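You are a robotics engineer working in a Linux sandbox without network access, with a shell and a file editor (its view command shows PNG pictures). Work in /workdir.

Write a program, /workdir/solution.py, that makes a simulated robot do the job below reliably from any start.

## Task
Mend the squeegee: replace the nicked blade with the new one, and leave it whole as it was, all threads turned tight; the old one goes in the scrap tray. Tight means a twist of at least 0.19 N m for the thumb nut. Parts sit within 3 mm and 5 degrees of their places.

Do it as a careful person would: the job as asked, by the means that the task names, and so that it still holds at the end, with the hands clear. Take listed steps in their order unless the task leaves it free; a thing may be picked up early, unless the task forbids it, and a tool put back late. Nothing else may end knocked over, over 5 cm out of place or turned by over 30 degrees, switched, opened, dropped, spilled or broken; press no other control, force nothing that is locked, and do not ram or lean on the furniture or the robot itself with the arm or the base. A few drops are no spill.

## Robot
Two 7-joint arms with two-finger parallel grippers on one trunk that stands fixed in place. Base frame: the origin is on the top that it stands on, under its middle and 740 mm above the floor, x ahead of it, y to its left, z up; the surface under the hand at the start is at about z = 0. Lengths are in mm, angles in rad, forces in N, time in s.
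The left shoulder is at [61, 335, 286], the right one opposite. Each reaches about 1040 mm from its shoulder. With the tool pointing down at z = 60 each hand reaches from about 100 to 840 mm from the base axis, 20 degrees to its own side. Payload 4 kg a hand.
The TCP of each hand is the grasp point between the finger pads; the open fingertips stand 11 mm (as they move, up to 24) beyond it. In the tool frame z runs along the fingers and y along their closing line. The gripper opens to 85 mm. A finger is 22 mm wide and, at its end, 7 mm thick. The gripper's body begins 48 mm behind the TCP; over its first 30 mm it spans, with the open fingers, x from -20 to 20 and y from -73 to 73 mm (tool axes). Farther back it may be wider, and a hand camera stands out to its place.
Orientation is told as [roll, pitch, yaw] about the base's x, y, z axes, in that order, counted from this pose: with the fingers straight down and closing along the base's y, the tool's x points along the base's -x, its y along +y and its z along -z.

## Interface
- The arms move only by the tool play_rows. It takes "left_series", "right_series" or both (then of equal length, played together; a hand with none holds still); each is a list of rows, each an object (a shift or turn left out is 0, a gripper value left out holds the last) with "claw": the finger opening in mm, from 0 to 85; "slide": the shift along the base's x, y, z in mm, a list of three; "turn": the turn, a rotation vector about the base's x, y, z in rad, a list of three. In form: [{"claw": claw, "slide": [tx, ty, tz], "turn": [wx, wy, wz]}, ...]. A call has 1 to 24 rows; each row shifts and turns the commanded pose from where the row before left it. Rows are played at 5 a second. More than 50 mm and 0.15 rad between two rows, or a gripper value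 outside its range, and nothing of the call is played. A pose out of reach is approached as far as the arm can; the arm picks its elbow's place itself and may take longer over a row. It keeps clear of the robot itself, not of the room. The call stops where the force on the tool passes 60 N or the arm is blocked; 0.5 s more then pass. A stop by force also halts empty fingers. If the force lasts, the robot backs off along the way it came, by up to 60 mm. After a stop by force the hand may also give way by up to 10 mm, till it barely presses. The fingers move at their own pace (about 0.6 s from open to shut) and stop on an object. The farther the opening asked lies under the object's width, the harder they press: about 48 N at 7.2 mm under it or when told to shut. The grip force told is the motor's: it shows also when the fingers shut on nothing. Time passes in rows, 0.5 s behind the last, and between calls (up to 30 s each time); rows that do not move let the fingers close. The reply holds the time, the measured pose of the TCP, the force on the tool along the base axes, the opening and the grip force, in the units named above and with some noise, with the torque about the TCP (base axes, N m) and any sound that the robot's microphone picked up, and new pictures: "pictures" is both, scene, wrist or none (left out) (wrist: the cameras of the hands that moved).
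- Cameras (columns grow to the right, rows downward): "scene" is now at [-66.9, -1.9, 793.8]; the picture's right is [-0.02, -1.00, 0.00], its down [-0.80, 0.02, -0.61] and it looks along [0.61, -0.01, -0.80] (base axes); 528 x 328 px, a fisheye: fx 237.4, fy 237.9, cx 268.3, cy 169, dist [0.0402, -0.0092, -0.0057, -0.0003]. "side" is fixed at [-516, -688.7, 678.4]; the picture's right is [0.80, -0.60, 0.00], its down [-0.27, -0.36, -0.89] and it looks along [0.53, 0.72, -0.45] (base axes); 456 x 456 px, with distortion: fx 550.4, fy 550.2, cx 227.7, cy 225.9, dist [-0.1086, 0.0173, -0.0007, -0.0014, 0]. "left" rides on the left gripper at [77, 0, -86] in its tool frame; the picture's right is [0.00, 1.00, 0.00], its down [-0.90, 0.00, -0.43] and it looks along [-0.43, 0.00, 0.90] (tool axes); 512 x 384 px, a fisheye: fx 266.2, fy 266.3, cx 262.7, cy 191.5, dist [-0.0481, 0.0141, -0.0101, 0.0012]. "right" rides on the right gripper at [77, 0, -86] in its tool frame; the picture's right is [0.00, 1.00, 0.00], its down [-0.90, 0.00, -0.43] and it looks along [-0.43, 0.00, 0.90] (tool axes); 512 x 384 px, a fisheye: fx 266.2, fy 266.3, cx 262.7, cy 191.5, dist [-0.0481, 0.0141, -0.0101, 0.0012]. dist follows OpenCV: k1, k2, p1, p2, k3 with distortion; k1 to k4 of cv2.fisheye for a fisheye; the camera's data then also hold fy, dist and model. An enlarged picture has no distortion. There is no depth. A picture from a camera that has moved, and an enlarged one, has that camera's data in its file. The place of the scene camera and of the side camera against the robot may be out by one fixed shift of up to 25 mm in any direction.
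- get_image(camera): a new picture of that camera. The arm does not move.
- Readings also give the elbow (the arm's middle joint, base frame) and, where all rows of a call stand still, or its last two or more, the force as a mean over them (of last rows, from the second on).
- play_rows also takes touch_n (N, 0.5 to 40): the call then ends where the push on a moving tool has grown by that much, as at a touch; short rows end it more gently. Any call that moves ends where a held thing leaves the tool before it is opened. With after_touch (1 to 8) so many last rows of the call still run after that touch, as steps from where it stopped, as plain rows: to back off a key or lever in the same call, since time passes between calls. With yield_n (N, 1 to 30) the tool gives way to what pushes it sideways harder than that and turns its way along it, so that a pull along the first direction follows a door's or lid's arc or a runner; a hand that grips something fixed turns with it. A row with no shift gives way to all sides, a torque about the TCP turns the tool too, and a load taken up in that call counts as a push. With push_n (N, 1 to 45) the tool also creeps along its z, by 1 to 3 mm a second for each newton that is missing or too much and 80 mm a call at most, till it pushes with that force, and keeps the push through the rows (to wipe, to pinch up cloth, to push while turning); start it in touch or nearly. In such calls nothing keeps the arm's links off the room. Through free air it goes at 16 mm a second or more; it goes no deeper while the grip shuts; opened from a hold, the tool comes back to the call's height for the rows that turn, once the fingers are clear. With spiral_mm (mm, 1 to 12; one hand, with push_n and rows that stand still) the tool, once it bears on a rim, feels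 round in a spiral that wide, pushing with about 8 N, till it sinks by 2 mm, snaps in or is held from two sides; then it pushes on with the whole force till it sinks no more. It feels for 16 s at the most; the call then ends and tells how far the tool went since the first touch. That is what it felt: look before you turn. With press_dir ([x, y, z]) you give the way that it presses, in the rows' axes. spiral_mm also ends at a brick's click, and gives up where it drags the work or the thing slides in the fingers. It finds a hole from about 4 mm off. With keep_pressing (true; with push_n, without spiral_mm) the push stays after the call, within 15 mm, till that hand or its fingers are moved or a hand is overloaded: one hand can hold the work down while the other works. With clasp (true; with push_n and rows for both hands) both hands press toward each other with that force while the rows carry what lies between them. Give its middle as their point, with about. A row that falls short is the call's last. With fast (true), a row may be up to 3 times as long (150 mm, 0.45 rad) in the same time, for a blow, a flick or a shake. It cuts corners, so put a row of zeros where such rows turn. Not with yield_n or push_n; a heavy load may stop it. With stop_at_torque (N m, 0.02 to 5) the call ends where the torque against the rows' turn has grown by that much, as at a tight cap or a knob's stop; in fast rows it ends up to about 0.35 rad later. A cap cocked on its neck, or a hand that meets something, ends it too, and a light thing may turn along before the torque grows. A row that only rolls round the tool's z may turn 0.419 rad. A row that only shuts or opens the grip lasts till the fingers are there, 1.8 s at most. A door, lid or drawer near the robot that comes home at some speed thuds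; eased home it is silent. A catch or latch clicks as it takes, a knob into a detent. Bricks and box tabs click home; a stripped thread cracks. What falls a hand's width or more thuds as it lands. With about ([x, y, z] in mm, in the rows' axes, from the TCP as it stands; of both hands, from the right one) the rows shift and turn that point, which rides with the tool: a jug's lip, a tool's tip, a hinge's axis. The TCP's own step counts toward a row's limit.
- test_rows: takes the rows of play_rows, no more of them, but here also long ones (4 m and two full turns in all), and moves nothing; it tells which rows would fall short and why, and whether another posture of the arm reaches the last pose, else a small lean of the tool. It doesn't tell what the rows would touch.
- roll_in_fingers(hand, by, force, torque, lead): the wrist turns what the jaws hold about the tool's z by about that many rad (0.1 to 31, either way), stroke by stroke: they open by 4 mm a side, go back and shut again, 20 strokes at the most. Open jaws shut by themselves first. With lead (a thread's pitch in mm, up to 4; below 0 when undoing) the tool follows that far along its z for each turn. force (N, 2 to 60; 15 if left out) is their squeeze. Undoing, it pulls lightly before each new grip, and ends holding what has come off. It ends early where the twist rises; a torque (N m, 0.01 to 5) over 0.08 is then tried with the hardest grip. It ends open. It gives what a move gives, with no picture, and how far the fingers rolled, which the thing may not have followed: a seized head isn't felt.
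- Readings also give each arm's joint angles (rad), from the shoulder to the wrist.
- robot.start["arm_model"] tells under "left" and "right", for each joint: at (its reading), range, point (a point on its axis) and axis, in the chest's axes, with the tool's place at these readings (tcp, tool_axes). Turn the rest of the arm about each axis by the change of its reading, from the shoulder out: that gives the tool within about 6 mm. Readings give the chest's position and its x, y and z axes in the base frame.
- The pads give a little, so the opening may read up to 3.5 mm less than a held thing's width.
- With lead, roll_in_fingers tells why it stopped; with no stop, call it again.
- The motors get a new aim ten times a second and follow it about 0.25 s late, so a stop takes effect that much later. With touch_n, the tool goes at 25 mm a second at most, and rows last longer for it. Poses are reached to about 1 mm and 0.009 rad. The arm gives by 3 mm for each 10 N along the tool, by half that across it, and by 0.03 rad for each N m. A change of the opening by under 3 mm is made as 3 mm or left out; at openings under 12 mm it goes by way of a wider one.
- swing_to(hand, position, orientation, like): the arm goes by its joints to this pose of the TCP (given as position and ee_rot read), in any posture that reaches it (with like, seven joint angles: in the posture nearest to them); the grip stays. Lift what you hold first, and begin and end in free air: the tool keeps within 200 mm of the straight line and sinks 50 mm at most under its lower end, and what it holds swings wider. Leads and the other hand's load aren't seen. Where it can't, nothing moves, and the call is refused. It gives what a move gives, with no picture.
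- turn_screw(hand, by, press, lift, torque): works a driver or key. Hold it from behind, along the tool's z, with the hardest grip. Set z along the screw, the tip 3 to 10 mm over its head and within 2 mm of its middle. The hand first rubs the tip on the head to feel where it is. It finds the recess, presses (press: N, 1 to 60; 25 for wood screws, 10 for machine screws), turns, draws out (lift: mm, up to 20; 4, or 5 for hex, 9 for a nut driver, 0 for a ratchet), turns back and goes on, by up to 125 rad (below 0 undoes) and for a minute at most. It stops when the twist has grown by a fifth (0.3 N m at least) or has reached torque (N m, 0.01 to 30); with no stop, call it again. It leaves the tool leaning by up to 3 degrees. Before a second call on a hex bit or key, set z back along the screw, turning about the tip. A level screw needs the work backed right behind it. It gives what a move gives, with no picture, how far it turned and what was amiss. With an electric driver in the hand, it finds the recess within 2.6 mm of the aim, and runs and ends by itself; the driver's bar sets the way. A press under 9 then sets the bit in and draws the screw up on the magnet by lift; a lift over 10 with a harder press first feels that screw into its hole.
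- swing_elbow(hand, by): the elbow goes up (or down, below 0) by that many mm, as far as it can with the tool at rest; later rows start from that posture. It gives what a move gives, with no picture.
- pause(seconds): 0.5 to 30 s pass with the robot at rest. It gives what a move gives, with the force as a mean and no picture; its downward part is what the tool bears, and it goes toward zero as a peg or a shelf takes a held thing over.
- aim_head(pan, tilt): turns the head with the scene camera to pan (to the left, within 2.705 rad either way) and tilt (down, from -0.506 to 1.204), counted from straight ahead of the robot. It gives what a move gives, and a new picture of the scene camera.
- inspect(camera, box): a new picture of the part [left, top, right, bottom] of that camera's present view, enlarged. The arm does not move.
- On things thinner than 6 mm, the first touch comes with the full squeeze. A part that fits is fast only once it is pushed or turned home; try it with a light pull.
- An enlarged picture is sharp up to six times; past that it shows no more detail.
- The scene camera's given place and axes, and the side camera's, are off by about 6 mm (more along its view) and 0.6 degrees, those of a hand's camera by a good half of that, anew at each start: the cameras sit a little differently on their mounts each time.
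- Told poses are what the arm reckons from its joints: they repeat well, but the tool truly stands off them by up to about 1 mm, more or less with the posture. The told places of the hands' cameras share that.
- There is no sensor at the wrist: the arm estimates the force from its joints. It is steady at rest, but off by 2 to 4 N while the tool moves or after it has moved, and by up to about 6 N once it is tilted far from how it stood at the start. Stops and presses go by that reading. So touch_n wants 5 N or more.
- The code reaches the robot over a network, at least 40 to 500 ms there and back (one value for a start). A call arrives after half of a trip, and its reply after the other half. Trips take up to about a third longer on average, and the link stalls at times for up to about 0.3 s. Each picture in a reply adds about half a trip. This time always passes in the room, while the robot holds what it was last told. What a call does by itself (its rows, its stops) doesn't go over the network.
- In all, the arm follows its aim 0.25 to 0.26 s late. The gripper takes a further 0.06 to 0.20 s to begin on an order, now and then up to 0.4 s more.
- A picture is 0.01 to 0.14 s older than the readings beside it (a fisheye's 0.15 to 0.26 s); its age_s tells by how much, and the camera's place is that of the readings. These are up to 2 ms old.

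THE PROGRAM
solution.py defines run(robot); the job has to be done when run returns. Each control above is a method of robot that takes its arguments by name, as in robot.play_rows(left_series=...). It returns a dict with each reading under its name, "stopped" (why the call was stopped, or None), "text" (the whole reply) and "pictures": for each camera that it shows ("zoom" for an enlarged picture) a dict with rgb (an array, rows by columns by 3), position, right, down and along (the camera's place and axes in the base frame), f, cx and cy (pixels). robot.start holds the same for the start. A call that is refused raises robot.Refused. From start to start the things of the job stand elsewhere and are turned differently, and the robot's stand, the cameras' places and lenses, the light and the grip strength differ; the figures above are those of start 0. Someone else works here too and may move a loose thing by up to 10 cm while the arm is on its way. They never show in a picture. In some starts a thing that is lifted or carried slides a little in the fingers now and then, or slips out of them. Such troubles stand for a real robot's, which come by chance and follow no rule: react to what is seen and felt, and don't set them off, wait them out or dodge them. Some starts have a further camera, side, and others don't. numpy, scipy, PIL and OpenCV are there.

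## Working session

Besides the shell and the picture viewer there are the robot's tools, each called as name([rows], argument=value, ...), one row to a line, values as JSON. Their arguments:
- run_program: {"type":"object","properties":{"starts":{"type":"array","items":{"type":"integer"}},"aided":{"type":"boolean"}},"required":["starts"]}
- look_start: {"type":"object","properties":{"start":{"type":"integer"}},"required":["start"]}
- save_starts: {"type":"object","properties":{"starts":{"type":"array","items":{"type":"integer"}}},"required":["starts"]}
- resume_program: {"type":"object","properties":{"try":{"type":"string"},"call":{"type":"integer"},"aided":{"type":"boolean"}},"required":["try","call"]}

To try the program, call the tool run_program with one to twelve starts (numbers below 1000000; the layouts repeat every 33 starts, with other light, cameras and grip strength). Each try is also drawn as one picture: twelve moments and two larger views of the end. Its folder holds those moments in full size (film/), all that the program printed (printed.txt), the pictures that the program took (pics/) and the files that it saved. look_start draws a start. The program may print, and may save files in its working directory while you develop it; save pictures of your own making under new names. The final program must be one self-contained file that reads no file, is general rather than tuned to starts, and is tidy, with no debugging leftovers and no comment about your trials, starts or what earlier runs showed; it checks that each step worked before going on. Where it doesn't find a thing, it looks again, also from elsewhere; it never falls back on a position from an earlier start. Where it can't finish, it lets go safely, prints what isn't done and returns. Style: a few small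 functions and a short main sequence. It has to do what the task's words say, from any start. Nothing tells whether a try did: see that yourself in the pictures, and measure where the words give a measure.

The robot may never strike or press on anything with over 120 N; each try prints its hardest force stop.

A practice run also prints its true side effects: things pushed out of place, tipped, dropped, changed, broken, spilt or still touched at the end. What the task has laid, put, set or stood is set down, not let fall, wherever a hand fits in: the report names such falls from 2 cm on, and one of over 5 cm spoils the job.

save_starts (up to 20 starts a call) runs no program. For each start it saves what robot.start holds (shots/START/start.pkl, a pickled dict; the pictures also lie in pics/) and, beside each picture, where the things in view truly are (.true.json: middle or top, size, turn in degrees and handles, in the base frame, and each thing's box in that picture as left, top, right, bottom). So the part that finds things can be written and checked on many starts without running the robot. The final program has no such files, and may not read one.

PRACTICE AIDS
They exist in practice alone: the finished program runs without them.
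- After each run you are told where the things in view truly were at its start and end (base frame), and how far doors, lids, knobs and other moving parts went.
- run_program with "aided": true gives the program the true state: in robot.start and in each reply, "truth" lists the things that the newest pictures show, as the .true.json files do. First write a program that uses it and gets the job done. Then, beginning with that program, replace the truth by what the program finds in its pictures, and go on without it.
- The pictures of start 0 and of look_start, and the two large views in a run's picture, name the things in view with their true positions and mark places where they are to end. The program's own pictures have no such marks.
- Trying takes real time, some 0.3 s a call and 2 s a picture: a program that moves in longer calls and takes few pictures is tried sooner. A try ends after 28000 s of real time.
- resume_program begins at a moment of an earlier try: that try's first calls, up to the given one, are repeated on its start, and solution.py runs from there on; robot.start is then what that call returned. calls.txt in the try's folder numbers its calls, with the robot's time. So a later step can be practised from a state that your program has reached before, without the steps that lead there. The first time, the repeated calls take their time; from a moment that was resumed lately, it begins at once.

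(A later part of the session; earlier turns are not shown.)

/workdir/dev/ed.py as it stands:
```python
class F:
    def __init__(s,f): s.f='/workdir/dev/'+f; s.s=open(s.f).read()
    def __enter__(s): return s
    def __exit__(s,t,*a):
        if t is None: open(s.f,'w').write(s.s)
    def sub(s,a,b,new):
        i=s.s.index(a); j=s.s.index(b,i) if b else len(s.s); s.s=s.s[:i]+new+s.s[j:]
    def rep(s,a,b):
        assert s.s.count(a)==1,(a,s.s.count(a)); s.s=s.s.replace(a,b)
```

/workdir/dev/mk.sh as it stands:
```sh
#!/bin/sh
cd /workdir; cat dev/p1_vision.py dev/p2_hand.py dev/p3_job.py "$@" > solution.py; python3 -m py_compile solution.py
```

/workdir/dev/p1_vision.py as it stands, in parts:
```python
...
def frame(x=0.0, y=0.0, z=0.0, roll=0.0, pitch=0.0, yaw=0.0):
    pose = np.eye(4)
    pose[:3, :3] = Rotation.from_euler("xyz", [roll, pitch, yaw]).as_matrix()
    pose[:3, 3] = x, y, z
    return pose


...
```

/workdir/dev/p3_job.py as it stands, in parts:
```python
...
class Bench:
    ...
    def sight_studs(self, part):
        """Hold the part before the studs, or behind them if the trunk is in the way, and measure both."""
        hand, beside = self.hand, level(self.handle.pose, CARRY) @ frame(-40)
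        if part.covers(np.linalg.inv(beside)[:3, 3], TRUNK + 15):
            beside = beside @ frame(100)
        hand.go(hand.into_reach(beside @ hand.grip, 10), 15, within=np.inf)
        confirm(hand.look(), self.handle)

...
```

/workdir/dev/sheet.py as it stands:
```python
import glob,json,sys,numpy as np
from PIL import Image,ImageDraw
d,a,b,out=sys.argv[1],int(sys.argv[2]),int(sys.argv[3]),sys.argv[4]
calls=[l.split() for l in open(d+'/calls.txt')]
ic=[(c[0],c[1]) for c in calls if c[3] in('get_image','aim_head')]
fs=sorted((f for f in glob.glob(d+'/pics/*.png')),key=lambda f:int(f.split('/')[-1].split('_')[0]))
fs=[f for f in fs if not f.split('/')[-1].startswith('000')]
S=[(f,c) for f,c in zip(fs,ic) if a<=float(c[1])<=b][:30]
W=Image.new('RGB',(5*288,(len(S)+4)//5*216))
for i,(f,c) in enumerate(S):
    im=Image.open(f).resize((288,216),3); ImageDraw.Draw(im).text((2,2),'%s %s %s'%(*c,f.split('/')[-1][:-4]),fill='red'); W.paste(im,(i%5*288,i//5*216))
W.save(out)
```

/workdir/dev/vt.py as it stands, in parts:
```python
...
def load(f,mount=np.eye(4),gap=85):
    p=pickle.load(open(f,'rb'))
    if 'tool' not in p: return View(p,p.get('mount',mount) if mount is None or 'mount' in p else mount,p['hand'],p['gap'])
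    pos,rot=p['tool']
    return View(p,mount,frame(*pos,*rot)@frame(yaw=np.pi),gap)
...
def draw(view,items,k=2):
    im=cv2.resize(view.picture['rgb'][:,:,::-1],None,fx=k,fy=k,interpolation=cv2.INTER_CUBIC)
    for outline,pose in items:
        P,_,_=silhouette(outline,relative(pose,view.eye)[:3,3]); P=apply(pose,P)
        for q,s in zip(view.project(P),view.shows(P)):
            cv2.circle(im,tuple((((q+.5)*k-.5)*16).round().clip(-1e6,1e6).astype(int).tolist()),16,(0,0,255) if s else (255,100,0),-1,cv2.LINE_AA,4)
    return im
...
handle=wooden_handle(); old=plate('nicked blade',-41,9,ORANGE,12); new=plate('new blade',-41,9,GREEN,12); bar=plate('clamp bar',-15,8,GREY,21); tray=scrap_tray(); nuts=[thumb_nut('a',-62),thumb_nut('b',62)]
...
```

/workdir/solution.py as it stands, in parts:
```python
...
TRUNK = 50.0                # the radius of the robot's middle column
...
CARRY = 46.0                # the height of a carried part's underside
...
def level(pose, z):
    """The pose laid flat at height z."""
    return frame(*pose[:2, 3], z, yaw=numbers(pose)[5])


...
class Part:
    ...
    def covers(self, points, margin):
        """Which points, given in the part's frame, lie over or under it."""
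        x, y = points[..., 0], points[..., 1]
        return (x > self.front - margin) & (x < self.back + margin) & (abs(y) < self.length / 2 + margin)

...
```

run_program(starts=[396,0,427,394,410,404], aided=true)

```text
start 396: the program ran to its end; ended at 2331 s after 994 calls; force stops 0; side effects: none; picture: runs/074_start396/film.png
truly, at the start (base frame, mm): squeegee handle middle [223.0, 203.0, 18.0], turned -64.0 degrees; new blade middle [242.0, 537.0, 17.0], turned -124.0 degrees; clamp bar middle [194.0, 189.0, 25.0], turned -64.0 degrees; thumb nut middle [167.0, 245.0, 36.0], turned -64.0 degrees; thumb nut middle [221.0, 133.0, 36.0], turned -64.0 degrees; nicked blade middle [182.0, 183.0, 16.0], turned -64.0 degrees; scrap top [171.0, -88.0, 4.0], turned -77.0 degrees; leaflet middle [495.0, 228.0, 133.0], turned -83.0 degrees; blade rest middle [242.0, 537.0, 6.0], turned -124.0 degrees; scrap tray middle [171.0, -88.0, 15.0], turned -77.0 degrees
truly, at the end (base frame, mm): squeegee handle middle [224.0, 207.0, 18.0], turned -66.0 degrees; new blade middle [181.0, 188.0, 16.0], turned -66.0 degrees; clamp bar middle [193.0, 193.0, 25.0], turned -66.0 degrees; thumb nut middle [168.0, 250.0, 36.0], turned 136.0 degrees; thumb nut middle [219.0, 137.0, 36.0], turned 142.0 degrees; nicked blade middle [172.0, -86.0, 9.0], turned -77.0 degrees; scrap top [171.0, -88.0, 4.0], turned -77.0 degrees; sky piece middle [329.0, -804.0, 12.0], turned -99.0 degrees; cloud piece middle [344.0, -683.0, 12.0], turned -78.0 degrees; headland piece middle [232.0, -675.0, 12.0], turned -73.0 degrees; hull piece middle [219.0, -812.0, 12.0], turned -104.0 degrees; blade rest middle [242.0, 537.0, 6.0], turned -124.0 degrees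; relief ink tin middle [640.0, -632.0, 28.0], turned -67.0 degrees
Setback: INJECT no room.
Setback: INJECT no room.
Setback: the clamp bar is not in the fingers.
Setback: INJECT no room.
The first nut resists with 0.26 N m.
Setback: INJECT no room.
The second nut resists with 0.29 N m.

start 0: the program ran to its end; ended at 1965 s after 926 calls; force stops 0; side effects: none; picture: runs/074_start0/film.png
truly, at the start (base frame, mm): squeegee handle middle [223.0, 203.0, 18.0], turned -64.0 degrees; new blade middle [242.0, 537.0, 17.0], turned -124.0 degrees; clamp bar middle [194.0, 189.0, 25.0], turned -64.0 degrees; thumb nut middle [167.0, 245.0, 36.0], turned -64.0 degrees; thumb nut middle [221.0, 133.0, 36.0], turned -64.0 degrees; nicked blade middle [182.0, 183.0, 16.0], turned -64.0 degrees; scrap top [171.0, -88.0, 4.0], turned -77.0 degrees; leaflet middle [495.0, 228.0, 133.0], turned -83.0 degrees; blade rest middle [242.0, 537.0, 6.0], turned -124.0 degrees; scrap tray middle [171.0, -88.0, 15.0], turned -77.0 degrees
truly, at the end (base frame, mm): squeegee handle middle [222.0, 206.0, 18.0], turned -65.0 degrees; new blade middle [180.0, 186.0, 16.0], turned -65.0 degrees; clamp bar middle [192.0, 192.0, 25.0], turned -65.0 degrees; thumb nut middle [166.0, 248.0, 36.0], turned 126.0 degrees; thumb nut middle [219.0, 136.0, 36.0], turned 146.0 degrees; nicked blade middle [171.0, -89.0, 9.0], turned -77.0 degrees; scrap top [171.0, -89.0, 4.0], turned -76.0 degrees; sky piece middle [329.0, -804.0, 12.0], turned -99.0 degrees; cloud piece middle [344.0, -683.0, 12.0], turned -78.0 degrees; headland piece middle [232.0, -675.0, 12.0], turned -73.0 degrees; hull piece middle [219.0, -812.0, 12.0], turned -104.0 degrees; blade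 rest middle [242.0, 537.0, 6.0], turned -124.0 degrees; relief ink tin middle [640.0, -632.0, 28.0], turned -67.0 degrees
Setback: INJECT no room.
Setback: INJECT no room.
Setback: the nicked blade is not in the fingers.
Setback: INJECT no room.
The first nut resists with 0.32 N m.
Setback: INJECT no room.
The second nut resists with 0.25 N m.

start 427: the program ran to its end; ended at 1826 s after 816 calls; force stops 0; side effects: none; picture: runs/074_start427/film.png
truly, at the start (base frame, mm): squeegee handle middle [156.0, 56.0, 18.0], turned -103.0 degrees; new blade middle [281.0, 394.0, 17.0], turned -66.0 degrees; clamp bar middle [124.0, 64.0, 25.0], turned -103.0 degrees; thumb nut middle [138.0, 124.0, 36.0], turned -103.0 degrees; thumb nut middle [110.0, 3.0, 36.0], turned -103.0 degrees; nicked blade middle [111.0, 67.0, 16.0], turned -103.0 degrees; scrap top [273.0, -231.0, 4.0], turned -102.0 degrees; leaflet middle [521.0, -16.0, 133.0], turned -93.0 degrees; scrap tray middle [273.0, -231.0, 15.0], turned -102.0 degrees; blade rest middle [281.0, 394.0, 6.0], turned -66.0 degrees
truly, at the end (base frame, mm): squeegee handle middle [152.0, 58.0, 18.0], turned -103.0 degrees; new blade middle [107.0, 69.0, 16.0], turned -104.0 degrees; clamp bar middle [120.0, 66.0, 25.0], turned -104.0 degrees; thumb nut middle [134.0, 126.0, 36.0], turned 87.0 degrees; thumb nut middle [105.0, 5.0, 36.0], turned 108.0 degrees; nicked blade middle [272.0, -232.0, 9.0], turned -102.0 degrees; scrap top [273.0, -231.0, 4.0], turned -102.0 degrees; cloud piece middle [294.0, -833.0, 12.0], turned -78.0 degrees; headland piece middle [182.0, -825.0, 12.0], turned -73.0 degrees; relief ink tin middle [570.0, -662.0, 35.0], turned -84.0 degrees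; sky piece middle [280.0, -954.0, 12.0], turned -99.0 degrees; relief ink tin middle [590.0, -782.0, 28.0], turned -67.0 degrees; hull piece middle [170.0, -962.0, 12.0], turned -104.0 degrees
Setback: INJECT no room.
Setback: INJECT no room.
Setback: the clamp bar is not in the fingers.
Setback: INJECT no room.
The first nut resists with 0.31 N m.
Setback: INJECT no room.
The second nut resists with 0.36 N m.

start 394: the program ran to its end; ended at 1822 s after 794 calls; force stops 0; side effects: none; picture: runs/074_start394/film.png
truly, at the start (base frame, mm): squeegee handle middle [156.0, 56.0, 18.0], turned -103.0 degrees; new blade middle [281.0, 394.0, 17.0], turned -66.0 degrees; clamp bar middle [124.0, 64.0, 25.0], turned -103.0 degrees; thumb nut middle [138.0, 124.0, 36.0], turned -103.0 degrees; thumb nut middle [110.0, 3.0, 36.0], turned -103.0 degrees; nicked blade middle [111.0, 67.0, 16.0], turned -103.0 degrees; scrap top [273.0, -232.0, 4.0], turned -102.0 degrees; leaflet middle [521.0, -16.0, 133.0], turned -93.0 degrees; blade rest middle [281.0, 394.0, 6.0], turned -66.0 degrees; scrap tray middle [273.0, -232.0, 15.0], turned -102.0 degrees
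truly, at the end (base frame, mm): squeegee handle middle [154.0, 59.0, 18.0], turned -104.0 degrees; new blade middle [108.0, 70.0, 16.0], turned -104.0 degrees; clamp bar middle [122.0, 67.0, 25.0], turned -104.0 degrees; thumb nut middle [136.0, 127.0, 36.0], turned 93.0 degrees; thumb nut middle [107.0, 6.0, 36.0], turned 115.0 degrees; nicked blade middle [273.0, -232.0, 9.0], turned -102.0 degrees; scrap top [273.0, -232.0, 4.0], turned -102.0 degrees; cloud piece middle [294.0, -833.0, 12.0], turned -78.0 degrees; headland piece middle [182.0, -825.0, 12.0], turned -73.0 degrees; relief ink tin middle [570.0, -662.0, 35.0], turned -84.0 degrees; sky piece middle [279.0, -954.0, 12.0], turned -99.0 degrees; relief ink tin middle [590.0, -782.0, 28.0], turned -67.0 degrees; hull piece middle [169.0, -962.0, 12.0], turned -104.0 degrees
Setback: INJECT no room.
Setback: INJECT no room.
Setback: the handle is not where it should be.
Setback: INJECT no room.
The first nut resists with 0.40 N m.
Setback: INJECT no room.
The second nut resists with 0.30 N m.

start 410: the program ran to its end; ended at 1783 s after 803 calls; force stops 0; side effects: none; picture: runs/074_start410/film.png
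truly, at the start (base frame, mm): squeegee handle middle [239.0, 215.0, 18.0], turned -99.0 degrees; new blade middle [198.0, 501.0, 17.0], turned -117.0 degrees; clamp bar middle [206.0, 220.0, 25.0], turned -99.0 degrees; thumb nut middle [216.0, 281.0, 36.0], turned -99.0 degrees; thumb nut middle [197.0, 158.0, 36.0], turned -99.0 degrees; nicked blade middle [193.0, 222.0, 16.0], turned -99.0 degrees; scrap top [185.0, -90.0, 4.0], turned -81.0 degrees; leaflet middle [477.0, 146.0, 133.0], turned -76.0 degrees; blade rest middle [198.0, 501.0, 6.0], turned -117.0 degrees; scrap tray middle [185.0, -90.0, 15.0], turned -81.0 degrees
truly, at the end (base frame, mm): squeegee handle middle [240.0, 221.0, 18.0], turned -100.0 degrees; new blade middle [195.0, 230.0, 16.0], turned -100.0 degrees; clamp bar middle [207.0, 227.0, 25.0], turned -100.0 degrees; thumb nut middle [219.0, 288.0, 36.0], turned 110.0 degrees; thumb nut middle [197.0, 166.0, 36.0], turned 119.0 degrees; nicked blade middle [186.0, -89.0, 9.0], turned -81.0 degrees; scrap top [185.0, -90.0, 4.0], turned -81.0 degrees; sky piece middle [330.0, -804.0, 12.0], turned -99.0 degrees; cloud piece middle [344.0, -683.0, 12.0], turned -78.0 degrees; headland piece middle [232.0, -675.0, 12.0], turned -73.0 degrees; hull piece middle [220.0, -812.0, 12.0], turned -104.0 degrees; blade rest middle [198.0, 501.0, 6.0], turned -117.0 degrees; relief ink tin middle [640.0, -632.0, 28.0], turned -67.0 degrees
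Setback: INJECT no room.
Setback: INJECT no room.
Setback: INJECT no room.
The first nut resists with 0.25 N m.
Setback: INJECT no room.
The second nut resists with 0.32 N m.

start 404: the program ran to its end; ended at 1756 s after 746 calls; force stops 0; side effects: none; picture: runs/074_start404/film.png
truly, at the start (base frame, mm): squeegee handle middle [175.0, -4.0, 18.0], turned -100.0 degrees; new blade middle [288.0, 256.0, 17.0], turned -52.0 degrees; clamp bar middle [142.0, 2.0, 25.0], turned -100.0 degrees; thumb nut middle [153.0, 63.0, 36.0], turned -100.0 degrees; thumb nut middle [132.0, -59.0, 36.0], turned -100.0 degrees; nicked blade middle [130.0, 4.0, 16.0], turned -100.0 degrees; scrap top [298.0, -328.0, 4.0], turned -72.0 degrees; leaflet middle [533.0, -72.0, 133.0], turned -91.0 degrees; blade rest middle [288.0, 256.0, 6.0], turned -52.0 degrees; scrap tray middle [298.0, -328.0, 15.0], turned -72.0 degrees; screen ink pot middle [620.0, -488.0, 65.0], turned -102.0 degrees
truly, at the end (base frame, mm): squeegee handle middle [172.0, 0.0, 18.0], turned -101.0 degrees; new blade middle [127.0, 9.0, 16.0], turned -101.0 degrees; clamp bar middle [140.0, 7.0, 25.0], turned -101.0 degrees; thumb nut middle [151.0, 67.0, 36.0], turned 116.0 degrees; thumb nut middle [128.0, -55.0, 36.0], turned 125.0 degrees; nicked blade middle [299.0, -329.0, 9.0], turned -72.0 degrees; scrap top [298.0, -328.0, 4.0], turned -72.0 degrees; cloud piece middle [344.0, -883.0, 12.0], turned -78.0 degrees; headland piece middle [232.0, -875.0, 12.0], turned -73.0 degrees; relief ink tin middle [620.0, -712.0, 35.0], turned -84.0 degrees; sky piece middle [330.0, -1004.0, 12.0], turned -99.0 degrees; hull piece middle [220.0, -1012.0, 12.0], turned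 -104.0 degrees; relief ink tin middle [640.0, -832.0, 28.0], turned -67.0 degrees
Setback: INJECT no room.
Setback: INJECT no room.
Setback: INJECT no room.
The first nut resists with 0.33 N m.
Setback: INJECT no room.
The second nut resists with 0.28 N m.
```

```bash
cd /workdir/runs; for s in 396 0 427 394 404; do echo == $s; grep -E "swing_room .*->" 074_start$s/log.txt | sed -E 's/.*swing_room (.).*\[([^ ]+ [^ ]+) .* ([^ ]+)\],(.*)\)/\1 \2 yaw \3 w \4;/' | tr '\n' ' '; echo; done; for s in 427 394 404; do echo == $s; grep -A8 -E "sight_studs (new|clamp)" 074_start$s/log.txt | grep -E "sight_studs|fit |TROUBLE" | sed -E 's/ +/ /g; s/\.0\b//g' | cut -c1-130; done
```

```text
== 396
f 219.9 132.6 yaw 71.2 w 4.40;  s 166.9 245.4 yaw 22.4 w 2.00;  f 218.9 134.5 yaw 71.4 w 4.40;  f 218.9 134.5 yaw 71.4 w 4.40;  s 166.6 248.8 yaw 22.5 w 2.00;  s 166.6 248.8 yaw 22.5 w 2.00;  
== 0
f 220.6 132.8 yaw 71.2 w 4.40;  s 167.6 245.2 yaw 22.3 w 2.00;  f 219.4 135.2 yaw 71.4 w 4.40;  f 219.4 135.2 yaw 71.4 w 4.40;  s 166.3 248.2 yaw 22.5 w 2.00;  s 166.3 248.2 yaw 22.5 w 2.00;  
== 427
f 110.1 2.5 yaw -81.6 w 4.40;  s 137.4 124.1 yaw 80.6 w 4.40;  f 107.1 3.5 yaw 82.2 w 4.40;  f 107.1 3.5 yaw 82.2 w 4.40;  s 134.8 124.7 yaw 80.9 w 4.40;  s 134.8 124.7 yaw 80.9 w 4.40;  
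== 394
f 109.5 3.4 yaw -81.7 w 4.40;  s 137.3 122.9 yaw 80.5 w 4.40;  f 107.2 4.6 yaw 82.3 w 4.40;  f 107.2 4.6 yaw 82.3 w 4.40;  s 136.4 126.1 yaw 80.7 w 4.40;  s 136.4 126.1 yaw 80.7 w 4.40;  
== 404
f 131.9 -59.1 yaw 75.6 w 4.40;  s 152.7 63.4 yaw 77.0 w 4.40;  f 128.9 -57.6 yaw 76.3 w 4.40;  f 128.9 -57.6 yaw 76.3 w 4.40;  s 151.5 65.4 yaw 77.3 w 4.40;  s 151.5 65.4 yaw 77.3 w 4.40;  
== 427
 424 991.2 >> sight_studs new blade
 428 998.6 fit v084 [180.4 50.7 46.3 -0.3 0.2 -12.8] -> ([180.6 50.4 46.5 -0.4 0.2 -13],0.99)
 428 998.6 fit v084 [121.9 64.4 0 0 0 -13.1] -> ([121.2 64.1 0 0 0 -13.4],0.62)
 459 1046.8 >> sight_studs clamp bar
 462 1051.3 fit v092 [179.4 50.6 45.7 -0.1 0 -13.1] -> ([179.1 50.9 45.9 -0.9 -0 -13.5],0.86)
 462 1051.3 fit v092 [120.8 65 0 0 0 -13.3] -> ([120.7 65.4 0 0 0 -13.4],0.75)
== 394
 383 919.8 >> sight_studs new blade
 387 927 fit v075 [181.5 50.8 46.3 -0.1 0.1 -13.1] -> ([181.5 51.1 46.8 0 0.1 -13.1],0.98)
 387 927 fit v075 [122.4 63.5 0 0 0 -13.3] -> ([121.5 64.5 0 0 0 -13.4],0.90)
 427 998 >> sight_studs clamp bar
 430 1002.3 fit v083 [180.7 50.1 45.6 0.1 0.1 -13.3] -> ([182.2 49.7 46.5 -0.2 0.1 -13.4],0.95)
 430 1002.3 fit v083 [121.8 65 0 0 0 -13.5] -> ([118.5 65.7 0 0 0 -14.9],0.46)
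 430 1002.3 !!! TROUBLE sight_studs the handle is not where it should be
 472 1084.4 >> sight_studs clamp bar
 475 1088.6 fit v091 [180.3 50 46.5 -0.3 -0 -13.6] -> ([180 50.6 46.6 0.8 -0 -13.6],0.99)
 475 1088.6 fit v091 [122 64.9 0 0 0 -13.6] -> ([121.2 65.2 0 0 0 -13.2],0.78)
== 404
 375 927.5 >> sight_studs new blade
 378 933.1 fit v075 [199.4 -5.7 46.6 -0.1 0.2 -10.1] -> ([199.2 -6.4 46.9 -0.6 0.2 -10],0.93)
 378 933.1 fit v075 [141.2 3.9 0 0 0 -10.1] -> ([140.6 3.7 0 0 0 -10.1],0.78)
 409 983.6 >> sight_studs clamp bar
 412 989.1 fit v083 [101.3 10.7 45.5 0 0 -9.9] -> ([102.5 11 45.6 -0.9 0 -10.6],0.85)
 412 989.1 fit v083 [140 4.8 0 0 0 -10.2] -> ([140.1 4.5 0 0 0 -10.9],0.68)
```

```bash
cd /workdir/dev; cat > c9.py <<'E'
from vt import *
ims=[]
for s,i,held,hp,p,ld in ((394,83,bar,frame(182.2,49.7,46.5,yaw=np.radians(-13.4)),frame(121.8,65,yaw=np.radians(-13.5)),[new]),(427,84,new,frame(180.6,50.4,46.5,yaw=np.radians(-13)),frame(121.9,64.4,yaw=np.radians(-13.1)),[])):
    v=load(f'/workdir/runs/074_start{s}/v{i:03d}.pkl'); held.pose=hp; v.screens=[held]; handle.load=ld
    ims.append(draw(v,[(handle.outline,p)])[:620,200:900])
cv2.imwrite('/tmp/a.png',np.hstack(ims))
E
python3 c9.py
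```

```text
(no output)
```

View /tmp/a.png

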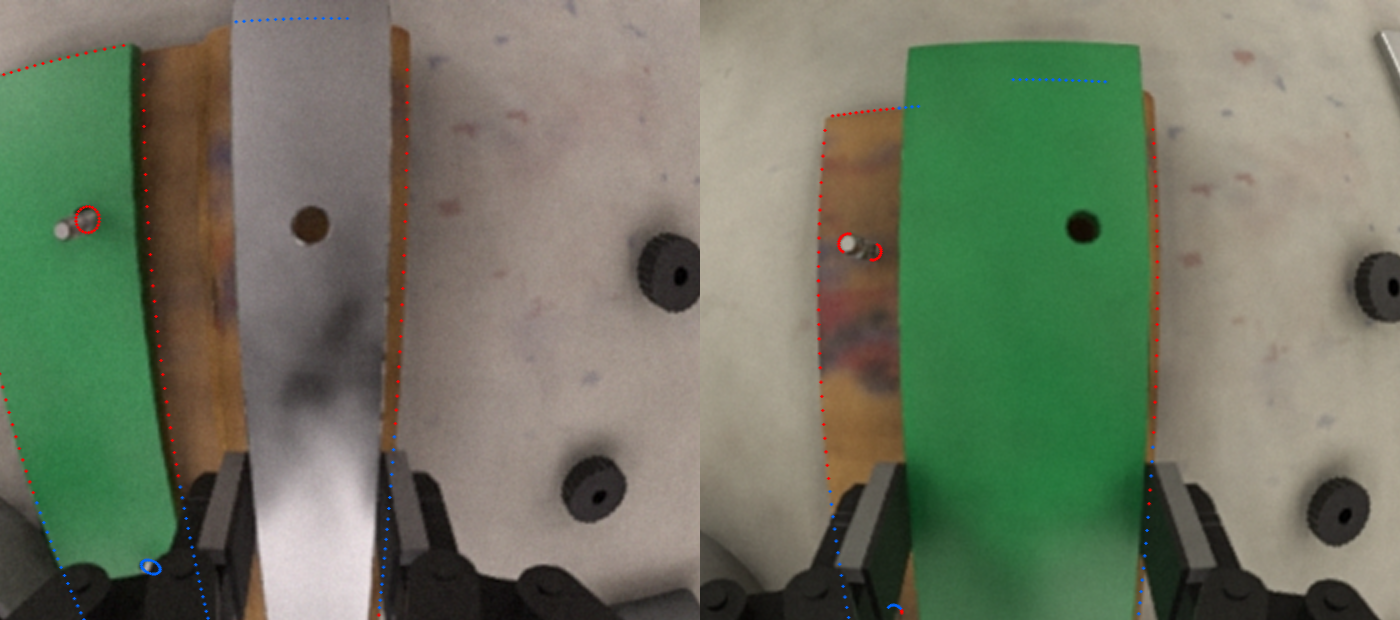

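```bash
cd /workdir/dev; python3 - <<'E'
from ed import F
with F('p3_job.py') as f:
    f.rep('''        hand, beside = self.hand, level(self.handle.pose, CARRY) @ frame(-40)
        if part.covers(np.linalg.inv(beside)[:3, 3], TRUNK + 15):
            beside = beside @ frame(100)
''','''        hand, spots = self.hand, [level(self.handle.pose, CARRY) @ frame(x) for x in (-40, -24, 60)]
        beside = min(spots, key=lambda pose: part.covers(np.linalg.inv(pose)[:3, 3], TRUNK + 8))
''')
E
cd ..; dev/mk.sh; awk 'length>118' solution.py
```

```text
(no output)
```

run_program(starts=[429,431,433,434,435,436,437,439,440,441,460,462])

```text
start 429: the program ran to its end; ended at 1620 s after 716 calls; force stops 0; side effects: none; picture: runs/075_start429/film.png
truly, at the start (base frame, mm): squeegee handle middle [223.0, 203.0, 18.0], turned -64.0 degrees; new blade middle [242.0, 537.0, 17.0], turned -124.0 degrees; clamp bar middle [194.0, 189.0, 25.0], turned -64.0 degrees; thumb nut middle [167.0, 245.0, 36.0], turned -64.0 degrees; thumb nut middle [220.0, 133.0, 36.0], turned -64.0 degrees; nicked blade middle [182.0, 183.0, 16.0], turned -64.0 degrees; scrap top [171.0, -88.0, 4.0], turned -77.0 degrees; leaflet middle [495.0, 228.0, 133.0], turned -83.0 degrees; scrap tray middle [171.0, -88.0, 15.0], turned -77.0 degrees; blade rest middle [242.0, 537.0, 6.0], turned -124.0 degrees
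truly, at the end (base frame, mm): squeegee handle middle [222.0, 206.0, 18.0], turned -65.0 degrees; new blade middle [179.0, 187.0, 16.0], turned -65.0 degrees; clamp bar middle [191.0, 193.0, 25.0], turned -65.0 degrees; thumb nut middle [166.0, 249.0, 36.0], turned 126.0 degrees; thumb nut middle [218.0, 136.0, 36.0], turned 144.0 degrees; nicked blade middle [170.0, -87.0, 9.0], turned -77.0 degrees; scrap top [171.0, -88.0, 4.0], turned -77.0 degrees; sky piece middle [330.0, -804.0, 12.0], turned -99.0 degrees; cloud piece middle [344.0, -683.0, 12.0], turned -78.0 degrees; headland piece middle [232.0, -675.0, 12.0], turned -73.0 degrees; hull piece middle [220.0, -812.0, 12.0], turned -104.0 degrees; blade rest middle [242.0, 537.0, 6.0], turned -124.0 degrees; relief ink tin middle [640.0, -632.0, 28.0], turned -67.0 degrees
The first nut resists with 0.24 N m.
The second nut resists with 0.32 N m.

start 431: the program ran to its end; ended at 1987 s after 879 calls; force stops 0; side effects: none; picture: runs/075_start431/film.png
truly, at the start (base frame, mm): squeegee handle middle [215.0, -119.0, 18.0], turned -123.0 degrees; new blade middle [220.0, 179.0, 17.0], turned -115.0 degrees; clamp bar middle [187.0, -101.0, 25.0], turned -123.0 degrees; thumb nut middle [221.0, -49.0, 36.0], turned -123.0 degrees; thumb nut middle [153.0, -153.0, 36.0], turned -123.0 degrees; nicked blade middle [176.0, -94.0, 16.0], turned -123.0 degrees; scrap top [311.0, -444.0, 4.0], turned -85.0 degrees; leaflet middle [486.0, -45.0, 133.0], turned -98.0 degrees; screen ink pot middle [570.0, -588.0, 65.0], turned -102.0 degrees; relief ink tin middle [570.0, -812.0, 35.0], turned -84.0 degrees; scrap tray middle [311.0, -444.0, 15.0], turned -85.0 degrees;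 blade rest middle [220.0, 179.0, 6.0], turned -115.0 degrees; relief ink tin middle [590.0, -932.0, 28.0], turned -67.0 degrees
truly, at the end (base frame, mm): squeegee handle middle [229.0, -160.0, 18.0], turned -149.0 degrees; new blade middle [205.0, -121.0, 16.0], turned -149.0 degrees; clamp bar middle [212.0, -132.0, 25.0], turned -149.0 degrees; thumb nut middle [265.0, -100.0, 36.0], turned 77.0 degrees; thumb nut middle [159.0, -164.0, 36.0], turned 44.0 degrees; nicked blade middle [312.0, -444.0, 9.0], turned -85.0 degrees; scrap top [311.0, -444.0, 4.0], turned -85.0 degrees; relief ink tin middle [570.0, -812.0, 35.0], turned -84.0 degrees; screen ink pot middle [570.0, -588.0, 65.0], turned -102.0 degrees; cloud piece middle [294.0, -983.0, 12.0], turned -78.0 degrees; headland piece middle [182.0, -975.0, 12.0], turned -73.0 degrees; relief ink tin middle [590.0, -932.0, 28.0], turned -67.0 degrees; scrap tray middle [311.0, -444.0, 15.0], turned -85.0 degrees
Setback: the nicked blade is not in the fingers.
Setback: the nicked blade is not in the fingers.
Setback: the first nut has slid in the fingers.
The first nut resists with 0.31 N m.
The second nut resists with 0.31 N m.

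start 433: the program ran to its end; ended at 1610 s after 694 calls; force stops 0; side effects: none; picture: runs/075_start433/film.png
truly, at the start (base frame, mm): squeegee handle middle [314.0, -132.0, 18.0], turned -155.0 degrees; new blade middle [126.0, 155.0, 17.0], turned -83.0 degrees; clamp bar middle [301.0, -102.0, 25.0], turned -155.0 degrees; thumb nut middle [357.0, -76.0, 36.0], turned -155.0 degrees; thumb nut middle [244.0, -128.0, 36.0], turned -155.0 degrees; nicked blade middle [295.0, -90.0, 16.0], turned -155.0 degrees; scrap top [278.0, -413.0, 4.0], turned -74.0 degrees; leaflet middle [572.0, -114.0, 133.0], turned -93.0 degrees; screen ink pot middle [620.0, -588.0, 65.0], turned -102.0 degrees; scrap tray middle [278.0, -413.0, 15.0], turned -74.0 degrees; blade rest middle [126.0, 155.0, 6.0], turned -83.0 degrees
truly, at the end (base frame, mm): squeegee handle middle [316.0, -134.0, 18.0], turned -155.0 degrees; new blade middle [297.0, -92.0, 16.0], turned -155.0 degrees; clamp bar middle [302.0, -103.0, 25.0], turned -156.0 degrees; thumb nut middle [359.0, -78.0, 36.0], turned -19.0 degrees; thumb nut middle [246.0, -130.0, 36.0], turned 57.0 degrees; nicked blade middle [277.0, -413.0, 9.0], turned 107.0 degrees; scrap top [278.0, -413.0, 4.0], turned -74.0 degrees; cloud piece middle [344.0, -983.0, 12.0], turned -78.0 degrees; relief ink tin middle [620.0, -812.0, 35.0], turned -84.0 degrees; screen ink pot middle [620.0, -588.0, 65.0], turned -102.0 degrees; headland piece middle [233.0, -975.0, 12.0], turned -73.0 degrees
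The first nut resists with 0.25 N m.
Setback: the second nut is not where it should be.
The second nut resists with 0.26 N m.

start 434: the program ran to its end; ended at 1517 s after 645 calls; force stops 0; side effects: none; picture: runs/075_start434/film.png
truly, at the start (base frame, mm): squeegee handle middle [300.0, 162.0, 18.0], turned -140.0 degrees; new blade middle [168.0, 480.0, 17.0], turned -71.0 degrees; clamp bar middle [279.0, 187.0, 25.0], turned -140.0 degrees; thumb nut middle [326.0, 227.0, 36.0], turned -140.0 degrees; thumb nut middle [231.0, 147.0, 36.0], turned -140.0 degrees; nicked blade middle [270.0, 197.0, 16.0], turned -140.0 degrees; scrap top [147.0, -124.0, 4.0], turned -94.0 degrees; leaflet middle [578.0, 287.0, 133.0], turned -87.0 degrees; blade rest middle [168.0, 480.0, 6.0], turned -71.0 degrees
truly, at the end (base frame, mm): squeegee handle middle [304.0, 168.0, 18.0], turned -141.0 degrees; new blade middle [276.0, 204.0, 16.0], turned -141.0 degrees; clamp bar middle [284.0, 194.0, 25.0], turned -141.0 degrees; thumb nut middle [332.0, 233.0, 36.0], turned 81.0 degrees; thumb nut middle [235.0, 155.0, 36.0], turned 73.0 degrees; nicked blade middle [148.0, -124.0, 9.0], turned -94.0 degrees; scrap top [147.0, -124.0, 4.0], turned -94.0 degrees; sky piece middle [329.0, -804.0, 12.0], turned -99.0 degrees; cloud piece middle [344.0, -683.0, 12.0], turned -78.0 degrees; headland piece middle [232.0, -675.0, 12.0], turned -73.0 degrees; hull piece middle [219.0, -812.0, 12.0], turned -104.0 degrees; relief ink tin middle [640.0, -632.0, 28.0], turned -67.0 degrees
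The first nut resists with 0.28 N m.
The second nut resists with 0.32 N m.

start 435: the program ran to its end; ended at 1663 s after 693 calls; force stops 0; side effects: none; picture: runs/075_start435/film.png
truly, at the start (base frame, mm): squeegee handle middle [269.0, 16.0, 18.0], turned -102.0 degrees; new blade middle [225.0, 337.0, 17.0], turned -61.0 degrees; clamp bar middle [236.0, 23.0, 25.0], turned -102.0 degrees; thumb nut middle [250.0, 83.0, 36.0], turned -102.0 degrees; thumb nut middle [224.0, -38.0, 36.0], turned -102.0 degrees; nicked blade middle [224.0, 25.0, 16.0], turned -102.0 degrees; scrap top [371.0, -352.0, 4.0], turned -63.0 degrees; leaflet middle [535.0, 91.0, 133.0], turned -76.0 degrees; scrap tray middle [371.0, -352.0, 15.0], turned -63.0 degrees; blade rest middle [225.0, 337.0, 6.0], turned -61.0 degrees; screen ink pot middle [620.0, -488.0, 65.0], turned -102.0 degrees
truly, at the end (base frame, mm): squeegee handle middle [269.0, 19.0, 18.0], turned -104.0 degrees; new blade middle [224.0, 30.0, 16.0], turned -103.0 degrees; clamp bar middle [237.0, 27.0, 25.0], turned -104.0 degrees; thumb nut middle [251.0, 87.0, 36.0], turned 110.0 degrees; thumb nut middle [222.0, -33.0, 36.0], turned 94.0 degrees; nicked blade middle [370.0, -350.0, 9.0], turned -63.0 degrees; scrap top [371.0, -352.0, 4.0], turned -63.0 degrees; cloud piece middle [344.0, -883.0, 12.0], turned -78.0 degrees; headland piece middle [232.0, -875.0, 12.0], turned -73.0 degrees; relief ink tin middle [620.0, -712.0, 35.0], turned -84.0 degrees; sky piece middle [329.0, -1004.0, 12.0], turned -99.0 degrees; hull piece middle [219.0, -1012.0, 12.0], turned -104.0 degrees; relief ink tin middle [640.0, -832.0, 28.0], turned -67.0 degrees
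Setback: the clamp bar is not in the fingers.
Setback: the clamp bar is not in the fingers.
Setback: the first nut is not in the fingers.
The first nut resists with 0.31 N m.
The second nut resists with 0.30 N m.

start 436: the program ran to its end; ended at 1541 s after 645 calls; force stops 0; side effects: none; picture: runs/075_start436/film.png
truly, at the start (base frame, mm): squeegee handle middle [349.0, -9.0, 18.0], turned -60.0 degrees; new blade middle [334.0, 253.0, 17.0], turned -101.0 degrees; clamp bar middle [321.0, -25.0, 25.0], turned -61.0 degrees; thumb nut middle [290.0, 29.0, 36.0], turned -60.0 degrees; thumb nut middle [351.0, -79.0, 36.0], turned -60.0 degrees; nicked blade middle [309.0, -32.0, 16.0], turned -60.0 degrees; scrap top [230.0, -377.0, 4.0], turned -116.0 degrees; leaflet middle [599.0, -102.0, 133.0], turned -91.0 degrees; blade rest middle [334.0, 253.0, 6.0], turned -101.0 degrees; screen ink pot middle [620.0, -538.0, 65.0], turned -102.0 degrees; scrap tray middle [230.0, -377.0, 15.0], turned -116.0 degrees
truly, at the end (base frame, mm): squeegee handle middle [360.0, -11.0, 18.0], turned -64.0 degrees; new blade middle [319.0, -31.0, 16.0], turned -64.0 degrees; clamp bar middle [330.0, -25.0, 25.0], turned -64.0 degrees; thumb nut middle [303.0, 31.0, 36.0], turned 133.0 degrees; thumb nut middle [357.0, -81.0, 36.0], turned 140.0 degrees; nicked blade middle [233.0, -375.0, 9.0], turned -115.0 degrees; scrap top [230.0, -377.0, 4.0], turned -116.0 degrees; cloud piece middle [344.0, -933.0, 12.0], turned -78.0 degrees; headland piece middle [233.0, -925.0, 12.0], turned -73.0 degrees; relief ink tin middle [620.0, -762.0, 35.0], turned -84.0 degrees; screen ink pot middle [620.0, -538.0, 65.0], turned -102.0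 degrees
The first nut resists with 0.30 N m.
The second nut resists with 0.27 N m.

start 437: the program ran to its end; ended at 1568 s after 652 calls; force stops 0; side effects: none; picture: runs/075_start437/film.png
truly, at the start (base frame, mm): squeegee handle middle [175.0, -4.0, 18.0], turned -100.0 degrees; new blade middle [288.0, 256.0, 17.0], turned -52.0 degrees; clamp bar middle [142.0, 2.0, 25.0], turned -100.0 degrees; thumb nut middle [153.0, 63.0, 36.0], turned -100.0 degrees; thumb nut middle [132.0, -59.0, 36.0], turned -100.0 degrees; nicked blade middle [130.0, 4.0, 16.0], turned -100.0 degrees; scrap top [298.0, -328.0, 4.0], turned -72.0 degrees; leaflet middle [533.0, -72.0, 133.0], turned -91.0 degrees; scrap tray middle [298.0, -328.0, 15.0], turned -72.0 degrees; blade rest middle [288.0, 256.0, 6.0], turned -52.0 degrees; screen ink pot middle [620.0, -488.0, 65.0], turned -102.0 degrees
truly, at the end (base frame, mm): squeegee handle middle [171.0, 1.0, 18.0], turned -103.0 degrees; new blade middle [125.0, 11.0, 16.0], turned -103.0 degrees; clamp bar middle [139.0, 8.0, 25.0], turned -103.0 degrees; thumb nut middle [152.0, 68.0, 36.0], turned 112.0 degrees; thumb nut middle [125.0, -53.0, 36.0], turned 95.0 degrees; nicked blade middle [297.0, -331.0, 9.0], turned -72.0 degrees; scrap top [298.0, -328.0, 4.0], turned -72.0 degrees; cloud piece middle [344.0, -883.0, 12.0], turned -78.0 degrees; headland piece middle [232.0, -875.0, 12.0], turned -73.0 degrees; relief ink tin middle [620.0, -712.0, 35.0], turned -84.0 degrees; sky piece middle [330.0, -1004.0, 12.0], turned -99.0 degrees; relief ink tin middle [640.0, -832.0, 28.0], turned -67.0 degrees; hull piece middle [220.0, -1012.0, 12.0], turned -104.0 degrees
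Setback: the clamp bar is not in the fingers.
Setback: the new blade is not in the fingers.
The first nut resists with 0.27 N m.
The second nut resists with 0.31 N m.

start 439: the program ran to its end; ended at 1562 s after 619 calls; force stops 0; side effects: none; picture: runs/075_start439/film.png
truly, at the start (base frame, mm): squeegee handle middle [303.0, -69.0, 18.0], turned -73.0 degrees; new blade middle [318.0, 254.0, 17.0], turned -84.0 degrees; clamp bar middle [271.0, -79.0, 25.0], turned -73.0 degrees; thumb nut middle [254.0, -20.0, 36.0], turned -73.0 degrees; thumb nut middle [289.0, -138.0, 36.0], turned -73.0 degrees; nicked blade middle [259.0, -83.0, 16.0], turned -73.0 degrees; scrap top [305.0, -390.0, 4.0], turned -105.0 degrees; leaflet middle [573.0, -70.0, 133.0], turned -89.0 degrees; screen ink pot middle [620.0, -538.0, 65.0], turned -102.0 degrees; scrap tray middle [305.0, -390.0, 15.0], turned -105.0 degrees; blade rest middle [318.0, 254.0, 6.0], turned -84.0 degrees
truly, at the end (base frame, mm): squeegee handle middle [307.0, -67.0, 18.0], turned -73.0 degrees; new blade middle [263.0, -79.0, 16.0], turned -74.0 degrees; clamp bar middle [276.0, -76.0, 25.0], turned -74.0 degrees; thumb nut middle [258.0, -17.0, 36.0], turned 128.0 degrees; thumb nut middle [294.0, -135.0, 36.0], turned 144.0 degrees; nicked blade middle [306.0, -391.0, 9.0], turned -105.0 degrees; scrap top [305.0, -390.0, 4.0], turned -105.0 degrees; cloud piece middle [344.0, -933.0, 12.0], turned -78.0 degrees; headland piece middle [233.0, -925.0, 12.0], turned -73.0 degrees; relief ink tin middle [620.0, -762.0, 35.0], turned -84.0 degrees; screen ink pot middle [620.0, -538.0, 65.0], turned -102.0 degrees
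The first nut resists with 0.37 N m.
The second nut resists with 0.30 N m.

start 440: the program ran to its end; ended at 1520 s after 645 calls; force stops 0; side effects: none; picture: runs/075_start440/film.png
truly, at the start (base frame, mm): squeegee handle middle [276.0, -13.0, 18.0], turned -91.0 degrees; new blade middle [252.0, 321.0, 17.0], turned -87.0 degrees; clamp bar middle [243.0, -13.0, 25.0], turned -91.0 degrees; thumb nut middle [244.0, 49.0, 36.0], turned -91.0 degrees; thumb nut middle [243.0, -75.0, 36.0], turned -91.0 degrees; nicked blade middle [230.0, -13.0, 16.0], turned -91.0 degrees; scrap top [362.0, -338.0, 4.0], turned -116.0 degrees; leaflet middle [493.0, 62.0, 133.0], turned -96.0 degrees; scrap tray middle [362.0, -338.0, 15.0], turned -116.0 degrees; screen ink pot middle [620.0, -488.0, 65.0], turned -102.0 degrees; blade rest middle [252.0, 321.0, 6.0], turned -87.0 degrees
truly, at the end (base frame, mm): squeegee handle middle [281.0, -10.0, 18.0], turned -91.0 degrees; new blade middle [235.0, -8.0, 16.0], turned -91.0 degrees; clamp bar middle [249.0, -9.0, 25.0], turned -91.0 degrees; thumb nut middle [250.0, 53.0, 36.0], turned 107.0 degrees; thumb nut middle [247.0, -71.0, 36.0], turned 133.0 degrees; nicked blade middle [363.0, -337.0, 9.0], turned -116.0 degrees; scrap top [362.0, -338.0, 4.0], turned -116.0 degrees; cloud piece middle [344.0, -883.0, 12.0], turned -78.0 degrees; headland piece middle [232.0, -875.0, 12.0], turned -73.0 degrees; relief ink tin middle [620.0, -712.0, 35.0], turned -84.0 degrees; sky piece middle [329.0, -1004.0, 12.0], turned -99.0 degrees; relief ink tin middle [640.0, -832.0, 28.0], turned -67.0 degrees; hull piece middle [219.0, -1012.0, 12.0], turned -104.0 degrees
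Setback: the clamp bar is not in the fingers.
The first nut resists with 0.32 N m.
The second nut resists with 0.27 N m.

start 441: the program ran to its end; ended at 1576 s after 648 calls; force stops 0; side effects: none; picture: runs/075_start441/film.png
truly, at the start (base frame, mm): squeegee handle middle [275.0, -23.0, 18.0], turned -65.0 degrees; new blade middle [252.0, 302.0, 17.0], turned -84.0 degrees; clamp bar middle [245.0, -37.0, 25.0], turned -65.0 degrees; thumb nut middle [220.0, 19.0, 36.0], turned -65.0 degrees; thumb nut middle [272.0, -93.0, 36.0], turned -65.0 degrees; nicked blade middle [234.0, -43.0, 16.0], turned -65.0 degrees; scrap top [300.0, -332.0, 4.0], turned -81.0 degrees; leaflet middle [505.0, 39.0, 133.0], turned -92.0 degrees; blade rest middle [252.0, 302.0, 6.0], turned -84.0 degrees; scrap tray middle [300.0, -332.0, 15.0], turned -81.0 degrees; screen ink pot middle [620.0, -488.0, 65.0], turned -102.0 degrees
truly, at the end (base frame, mm): squeegee handle middle [275.0, -21.0, 18.0], turned -65.0 degrees; new blade middle [233.0, -40.0, 16.0], turned -65.0 degrees; clamp bar middle [245.0, -35.0, 25.0], turned -65.0 degrees; thumb nut middle [219.0, 22.0, 36.0], turned 136.0 degrees; thumb nut middle [271.0, -91.0, 36.0], turned 164.0 degrees; nicked blade middle [300.0, -333.0, 9.0], turned -81.0 degrees; scrap top [300.0, -332.0, 4.0], turned -81.0 degrees; cloud piece middle [344.0, -883.0, 12.0], turned -78.0 degrees; headland piece middle [232.0, -875.0, 12.0], turned -73.0 degrees; relief ink tin middle [620.0, -712.0, 35.0], turned -84.0 degrees; sky piece middle [330.0, -1004.0, 12.0], turned -99.0 degrees; hull piece middle [220.0, -1012.0, 12.0], turned -104.0 degrees; relief ink tin middle [640.0,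 -832.0, 28.0], turned -67.0 degrees
The first nut resists with 0.26 N m.
The second nut resists with 0.29 N m.

start 460: the program ran to its end; ended at 1818 s after 809 calls; force stops 0; side effects: none; picture: runs/075_start460/film.png
truly, at the start (base frame, mm): squeegee handle middle [156.0, 56.0, 18.0], turned -103.0 degrees; new blade middle [281.0, 394.0, 17.0], turned -66.0 degrees; clamp bar middle [124.0, 64.0, 25.0], turned -103.0 degrees; thumb nut middle [138.0, 124.0, 36.0], turned -103.0 degrees; thumb nut middle [110.0, 3.0, 36.0], turned -103.0 degrees; nicked blade middle [111.0, 67.0, 16.0], turned -103.0 degrees; scrap top [273.0, -232.0, 4.0], turned -102.0 degrees; leaflet middle [521.0, -16.0, 133.0], turned -93.0 degrees; blade rest middle [281.0, 394.0, 6.0], turned -66.0 degrees; scrap tray middle [273.0, -232.0, 15.0], turned -102.0 degrees
truly, at the end (base frame, mm): squeegee handle middle [153.0, 56.0, 18.0], turned -103.0 degrees; new blade middle [108.0, 66.0, 16.0], turned -103.0 degrees; clamp bar middle [120.0, 63.0, 25.0], turned -102.0 degrees; thumb nut middle [134.0, 124.0, 36.0], turned 92.0 degrees; thumb nut middle [107.0, 3.0, 36.0], turned 98.0 degrees; nicked blade middle [274.0, -231.0, 9.0], turned -102.0 degrees; scrap top [273.0, -232.0, 4.0], turned -102.0 degrees; cloud piece middle [294.0, -833.0, 12.0], turned -78.0 degrees; headland piece middle [182.0, -825.0, 12.0], turned -73.0 degrees; relief ink tin middle [570.0, -662.0, 35.0], turned -84.0 degrees; sky piece middle [279.0, -954.0, 12.0], turned -99.0 degrees; relief ink tin middle [590.0, -782.0, 28.0], turned -67.0 degrees; hull piece middle [169.0, -962.0, 12.0], turned -104.0 degrees
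Setback: there is no room to turn the first nut.
Setback: the new blade does not go down to its place.
Setback: the first nut is not where it should be.
The first nut resists with 0.32 N m.
The second nut resists with 0.25 N m.

start 462: the program ran to its end; ended at 1797 s after 811 calls; force stops 0; side effects: none; picture: runs/075_start462/film.png
truly, at the start (base frame, mm): squeegee handle middle [223.0, 203.0, 18.0], turned -64.0 degrees; new blade middle [242.0, 537.0, 17.0], turned -124.0 degrees; clamp bar middle [194.0, 189.0, 25.0], turned -64.0 degrees; thumb nut middle [167.0, 245.0, 36.0], turned -64.0 degrees; thumb nut middle [221.0, 133.0, 36.0], turned -64.0 degrees; nicked blade middle [182.0, 183.0, 16.0], turned -64.0 degrees; scrap top [171.0, -88.0, 4.0], turned -77.0 degrees; blade rest middle [242.0, 537.0, 6.0], turned -124.0 degrees; leaflet middle [495.0, 228.0, 133.0], turned -83.0 degrees; scrap tray middle [171.0, -88.0, 15.0], turned -77.0 degrees
truly, at the end (base frame, mm): squeegee handle middle [227.0, 207.0, 18.0], turned -65.0 degrees; new blade middle [185.0, 188.0, 16.0], turned -65.0 degrees; clamp bar middle [198.0, 193.0, 25.0], turned -65.0 degrees; thumb nut middle [171.0, 249.0, 36.0], turned 135.0 degrees; thumb nut middle [224.0, 137.0, 36.0], turned 145.0 degrees; nicked blade middle [171.0, -88.0, 9.0], turned -77.0 degrees; scrap top [170.0, -89.0, 4.0], turned -76.0 degrees; sky piece middle [329.0, -804.0, 12.0], turned -99.0 degrees; cloud piece middle [344.0, -683.0, 12.0], turned -78.0 degrees; headland piece middle [232.0, -675.0, 12.0], turned -73.0 degrees; hull piece middle [219.0, -812.0, 12.0], turned -104.0 degrees; blade rest middle [242.0, 537.0, 6.0], turned -124.0 degrees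; relief ink tin middle [640.0, -632.0, 28.0], turned -67.0 degrees
Setback: the nicked blade is not in the fingers.
The first nut resists with 0.25 N m.
The second nut resists with 0.24 N m.
```

```bash
cd /workdir; for p in 1_vision 2_hand 3_job; do cp dev/p$p.py dev/bak/p${p%%_*}_075.py; done; cp solution.py dev/bak/solution_075.py; cd runs; python3 ../dev/sheet.py 075_start431 690 900 /tmp/a.png; python3 - <<'E'
L=[l.split() for l in open('075_start460/calls.txt')]
import itertools
for k,g in itertools.groupby(L,key=lambda l:l[3]):
    g=list(g)
    if k=='test_rows' and len(g)>3: print(g[0],len(g))
E
```

```text
['109', '190.7', 's', 'test_rows'] 22
```

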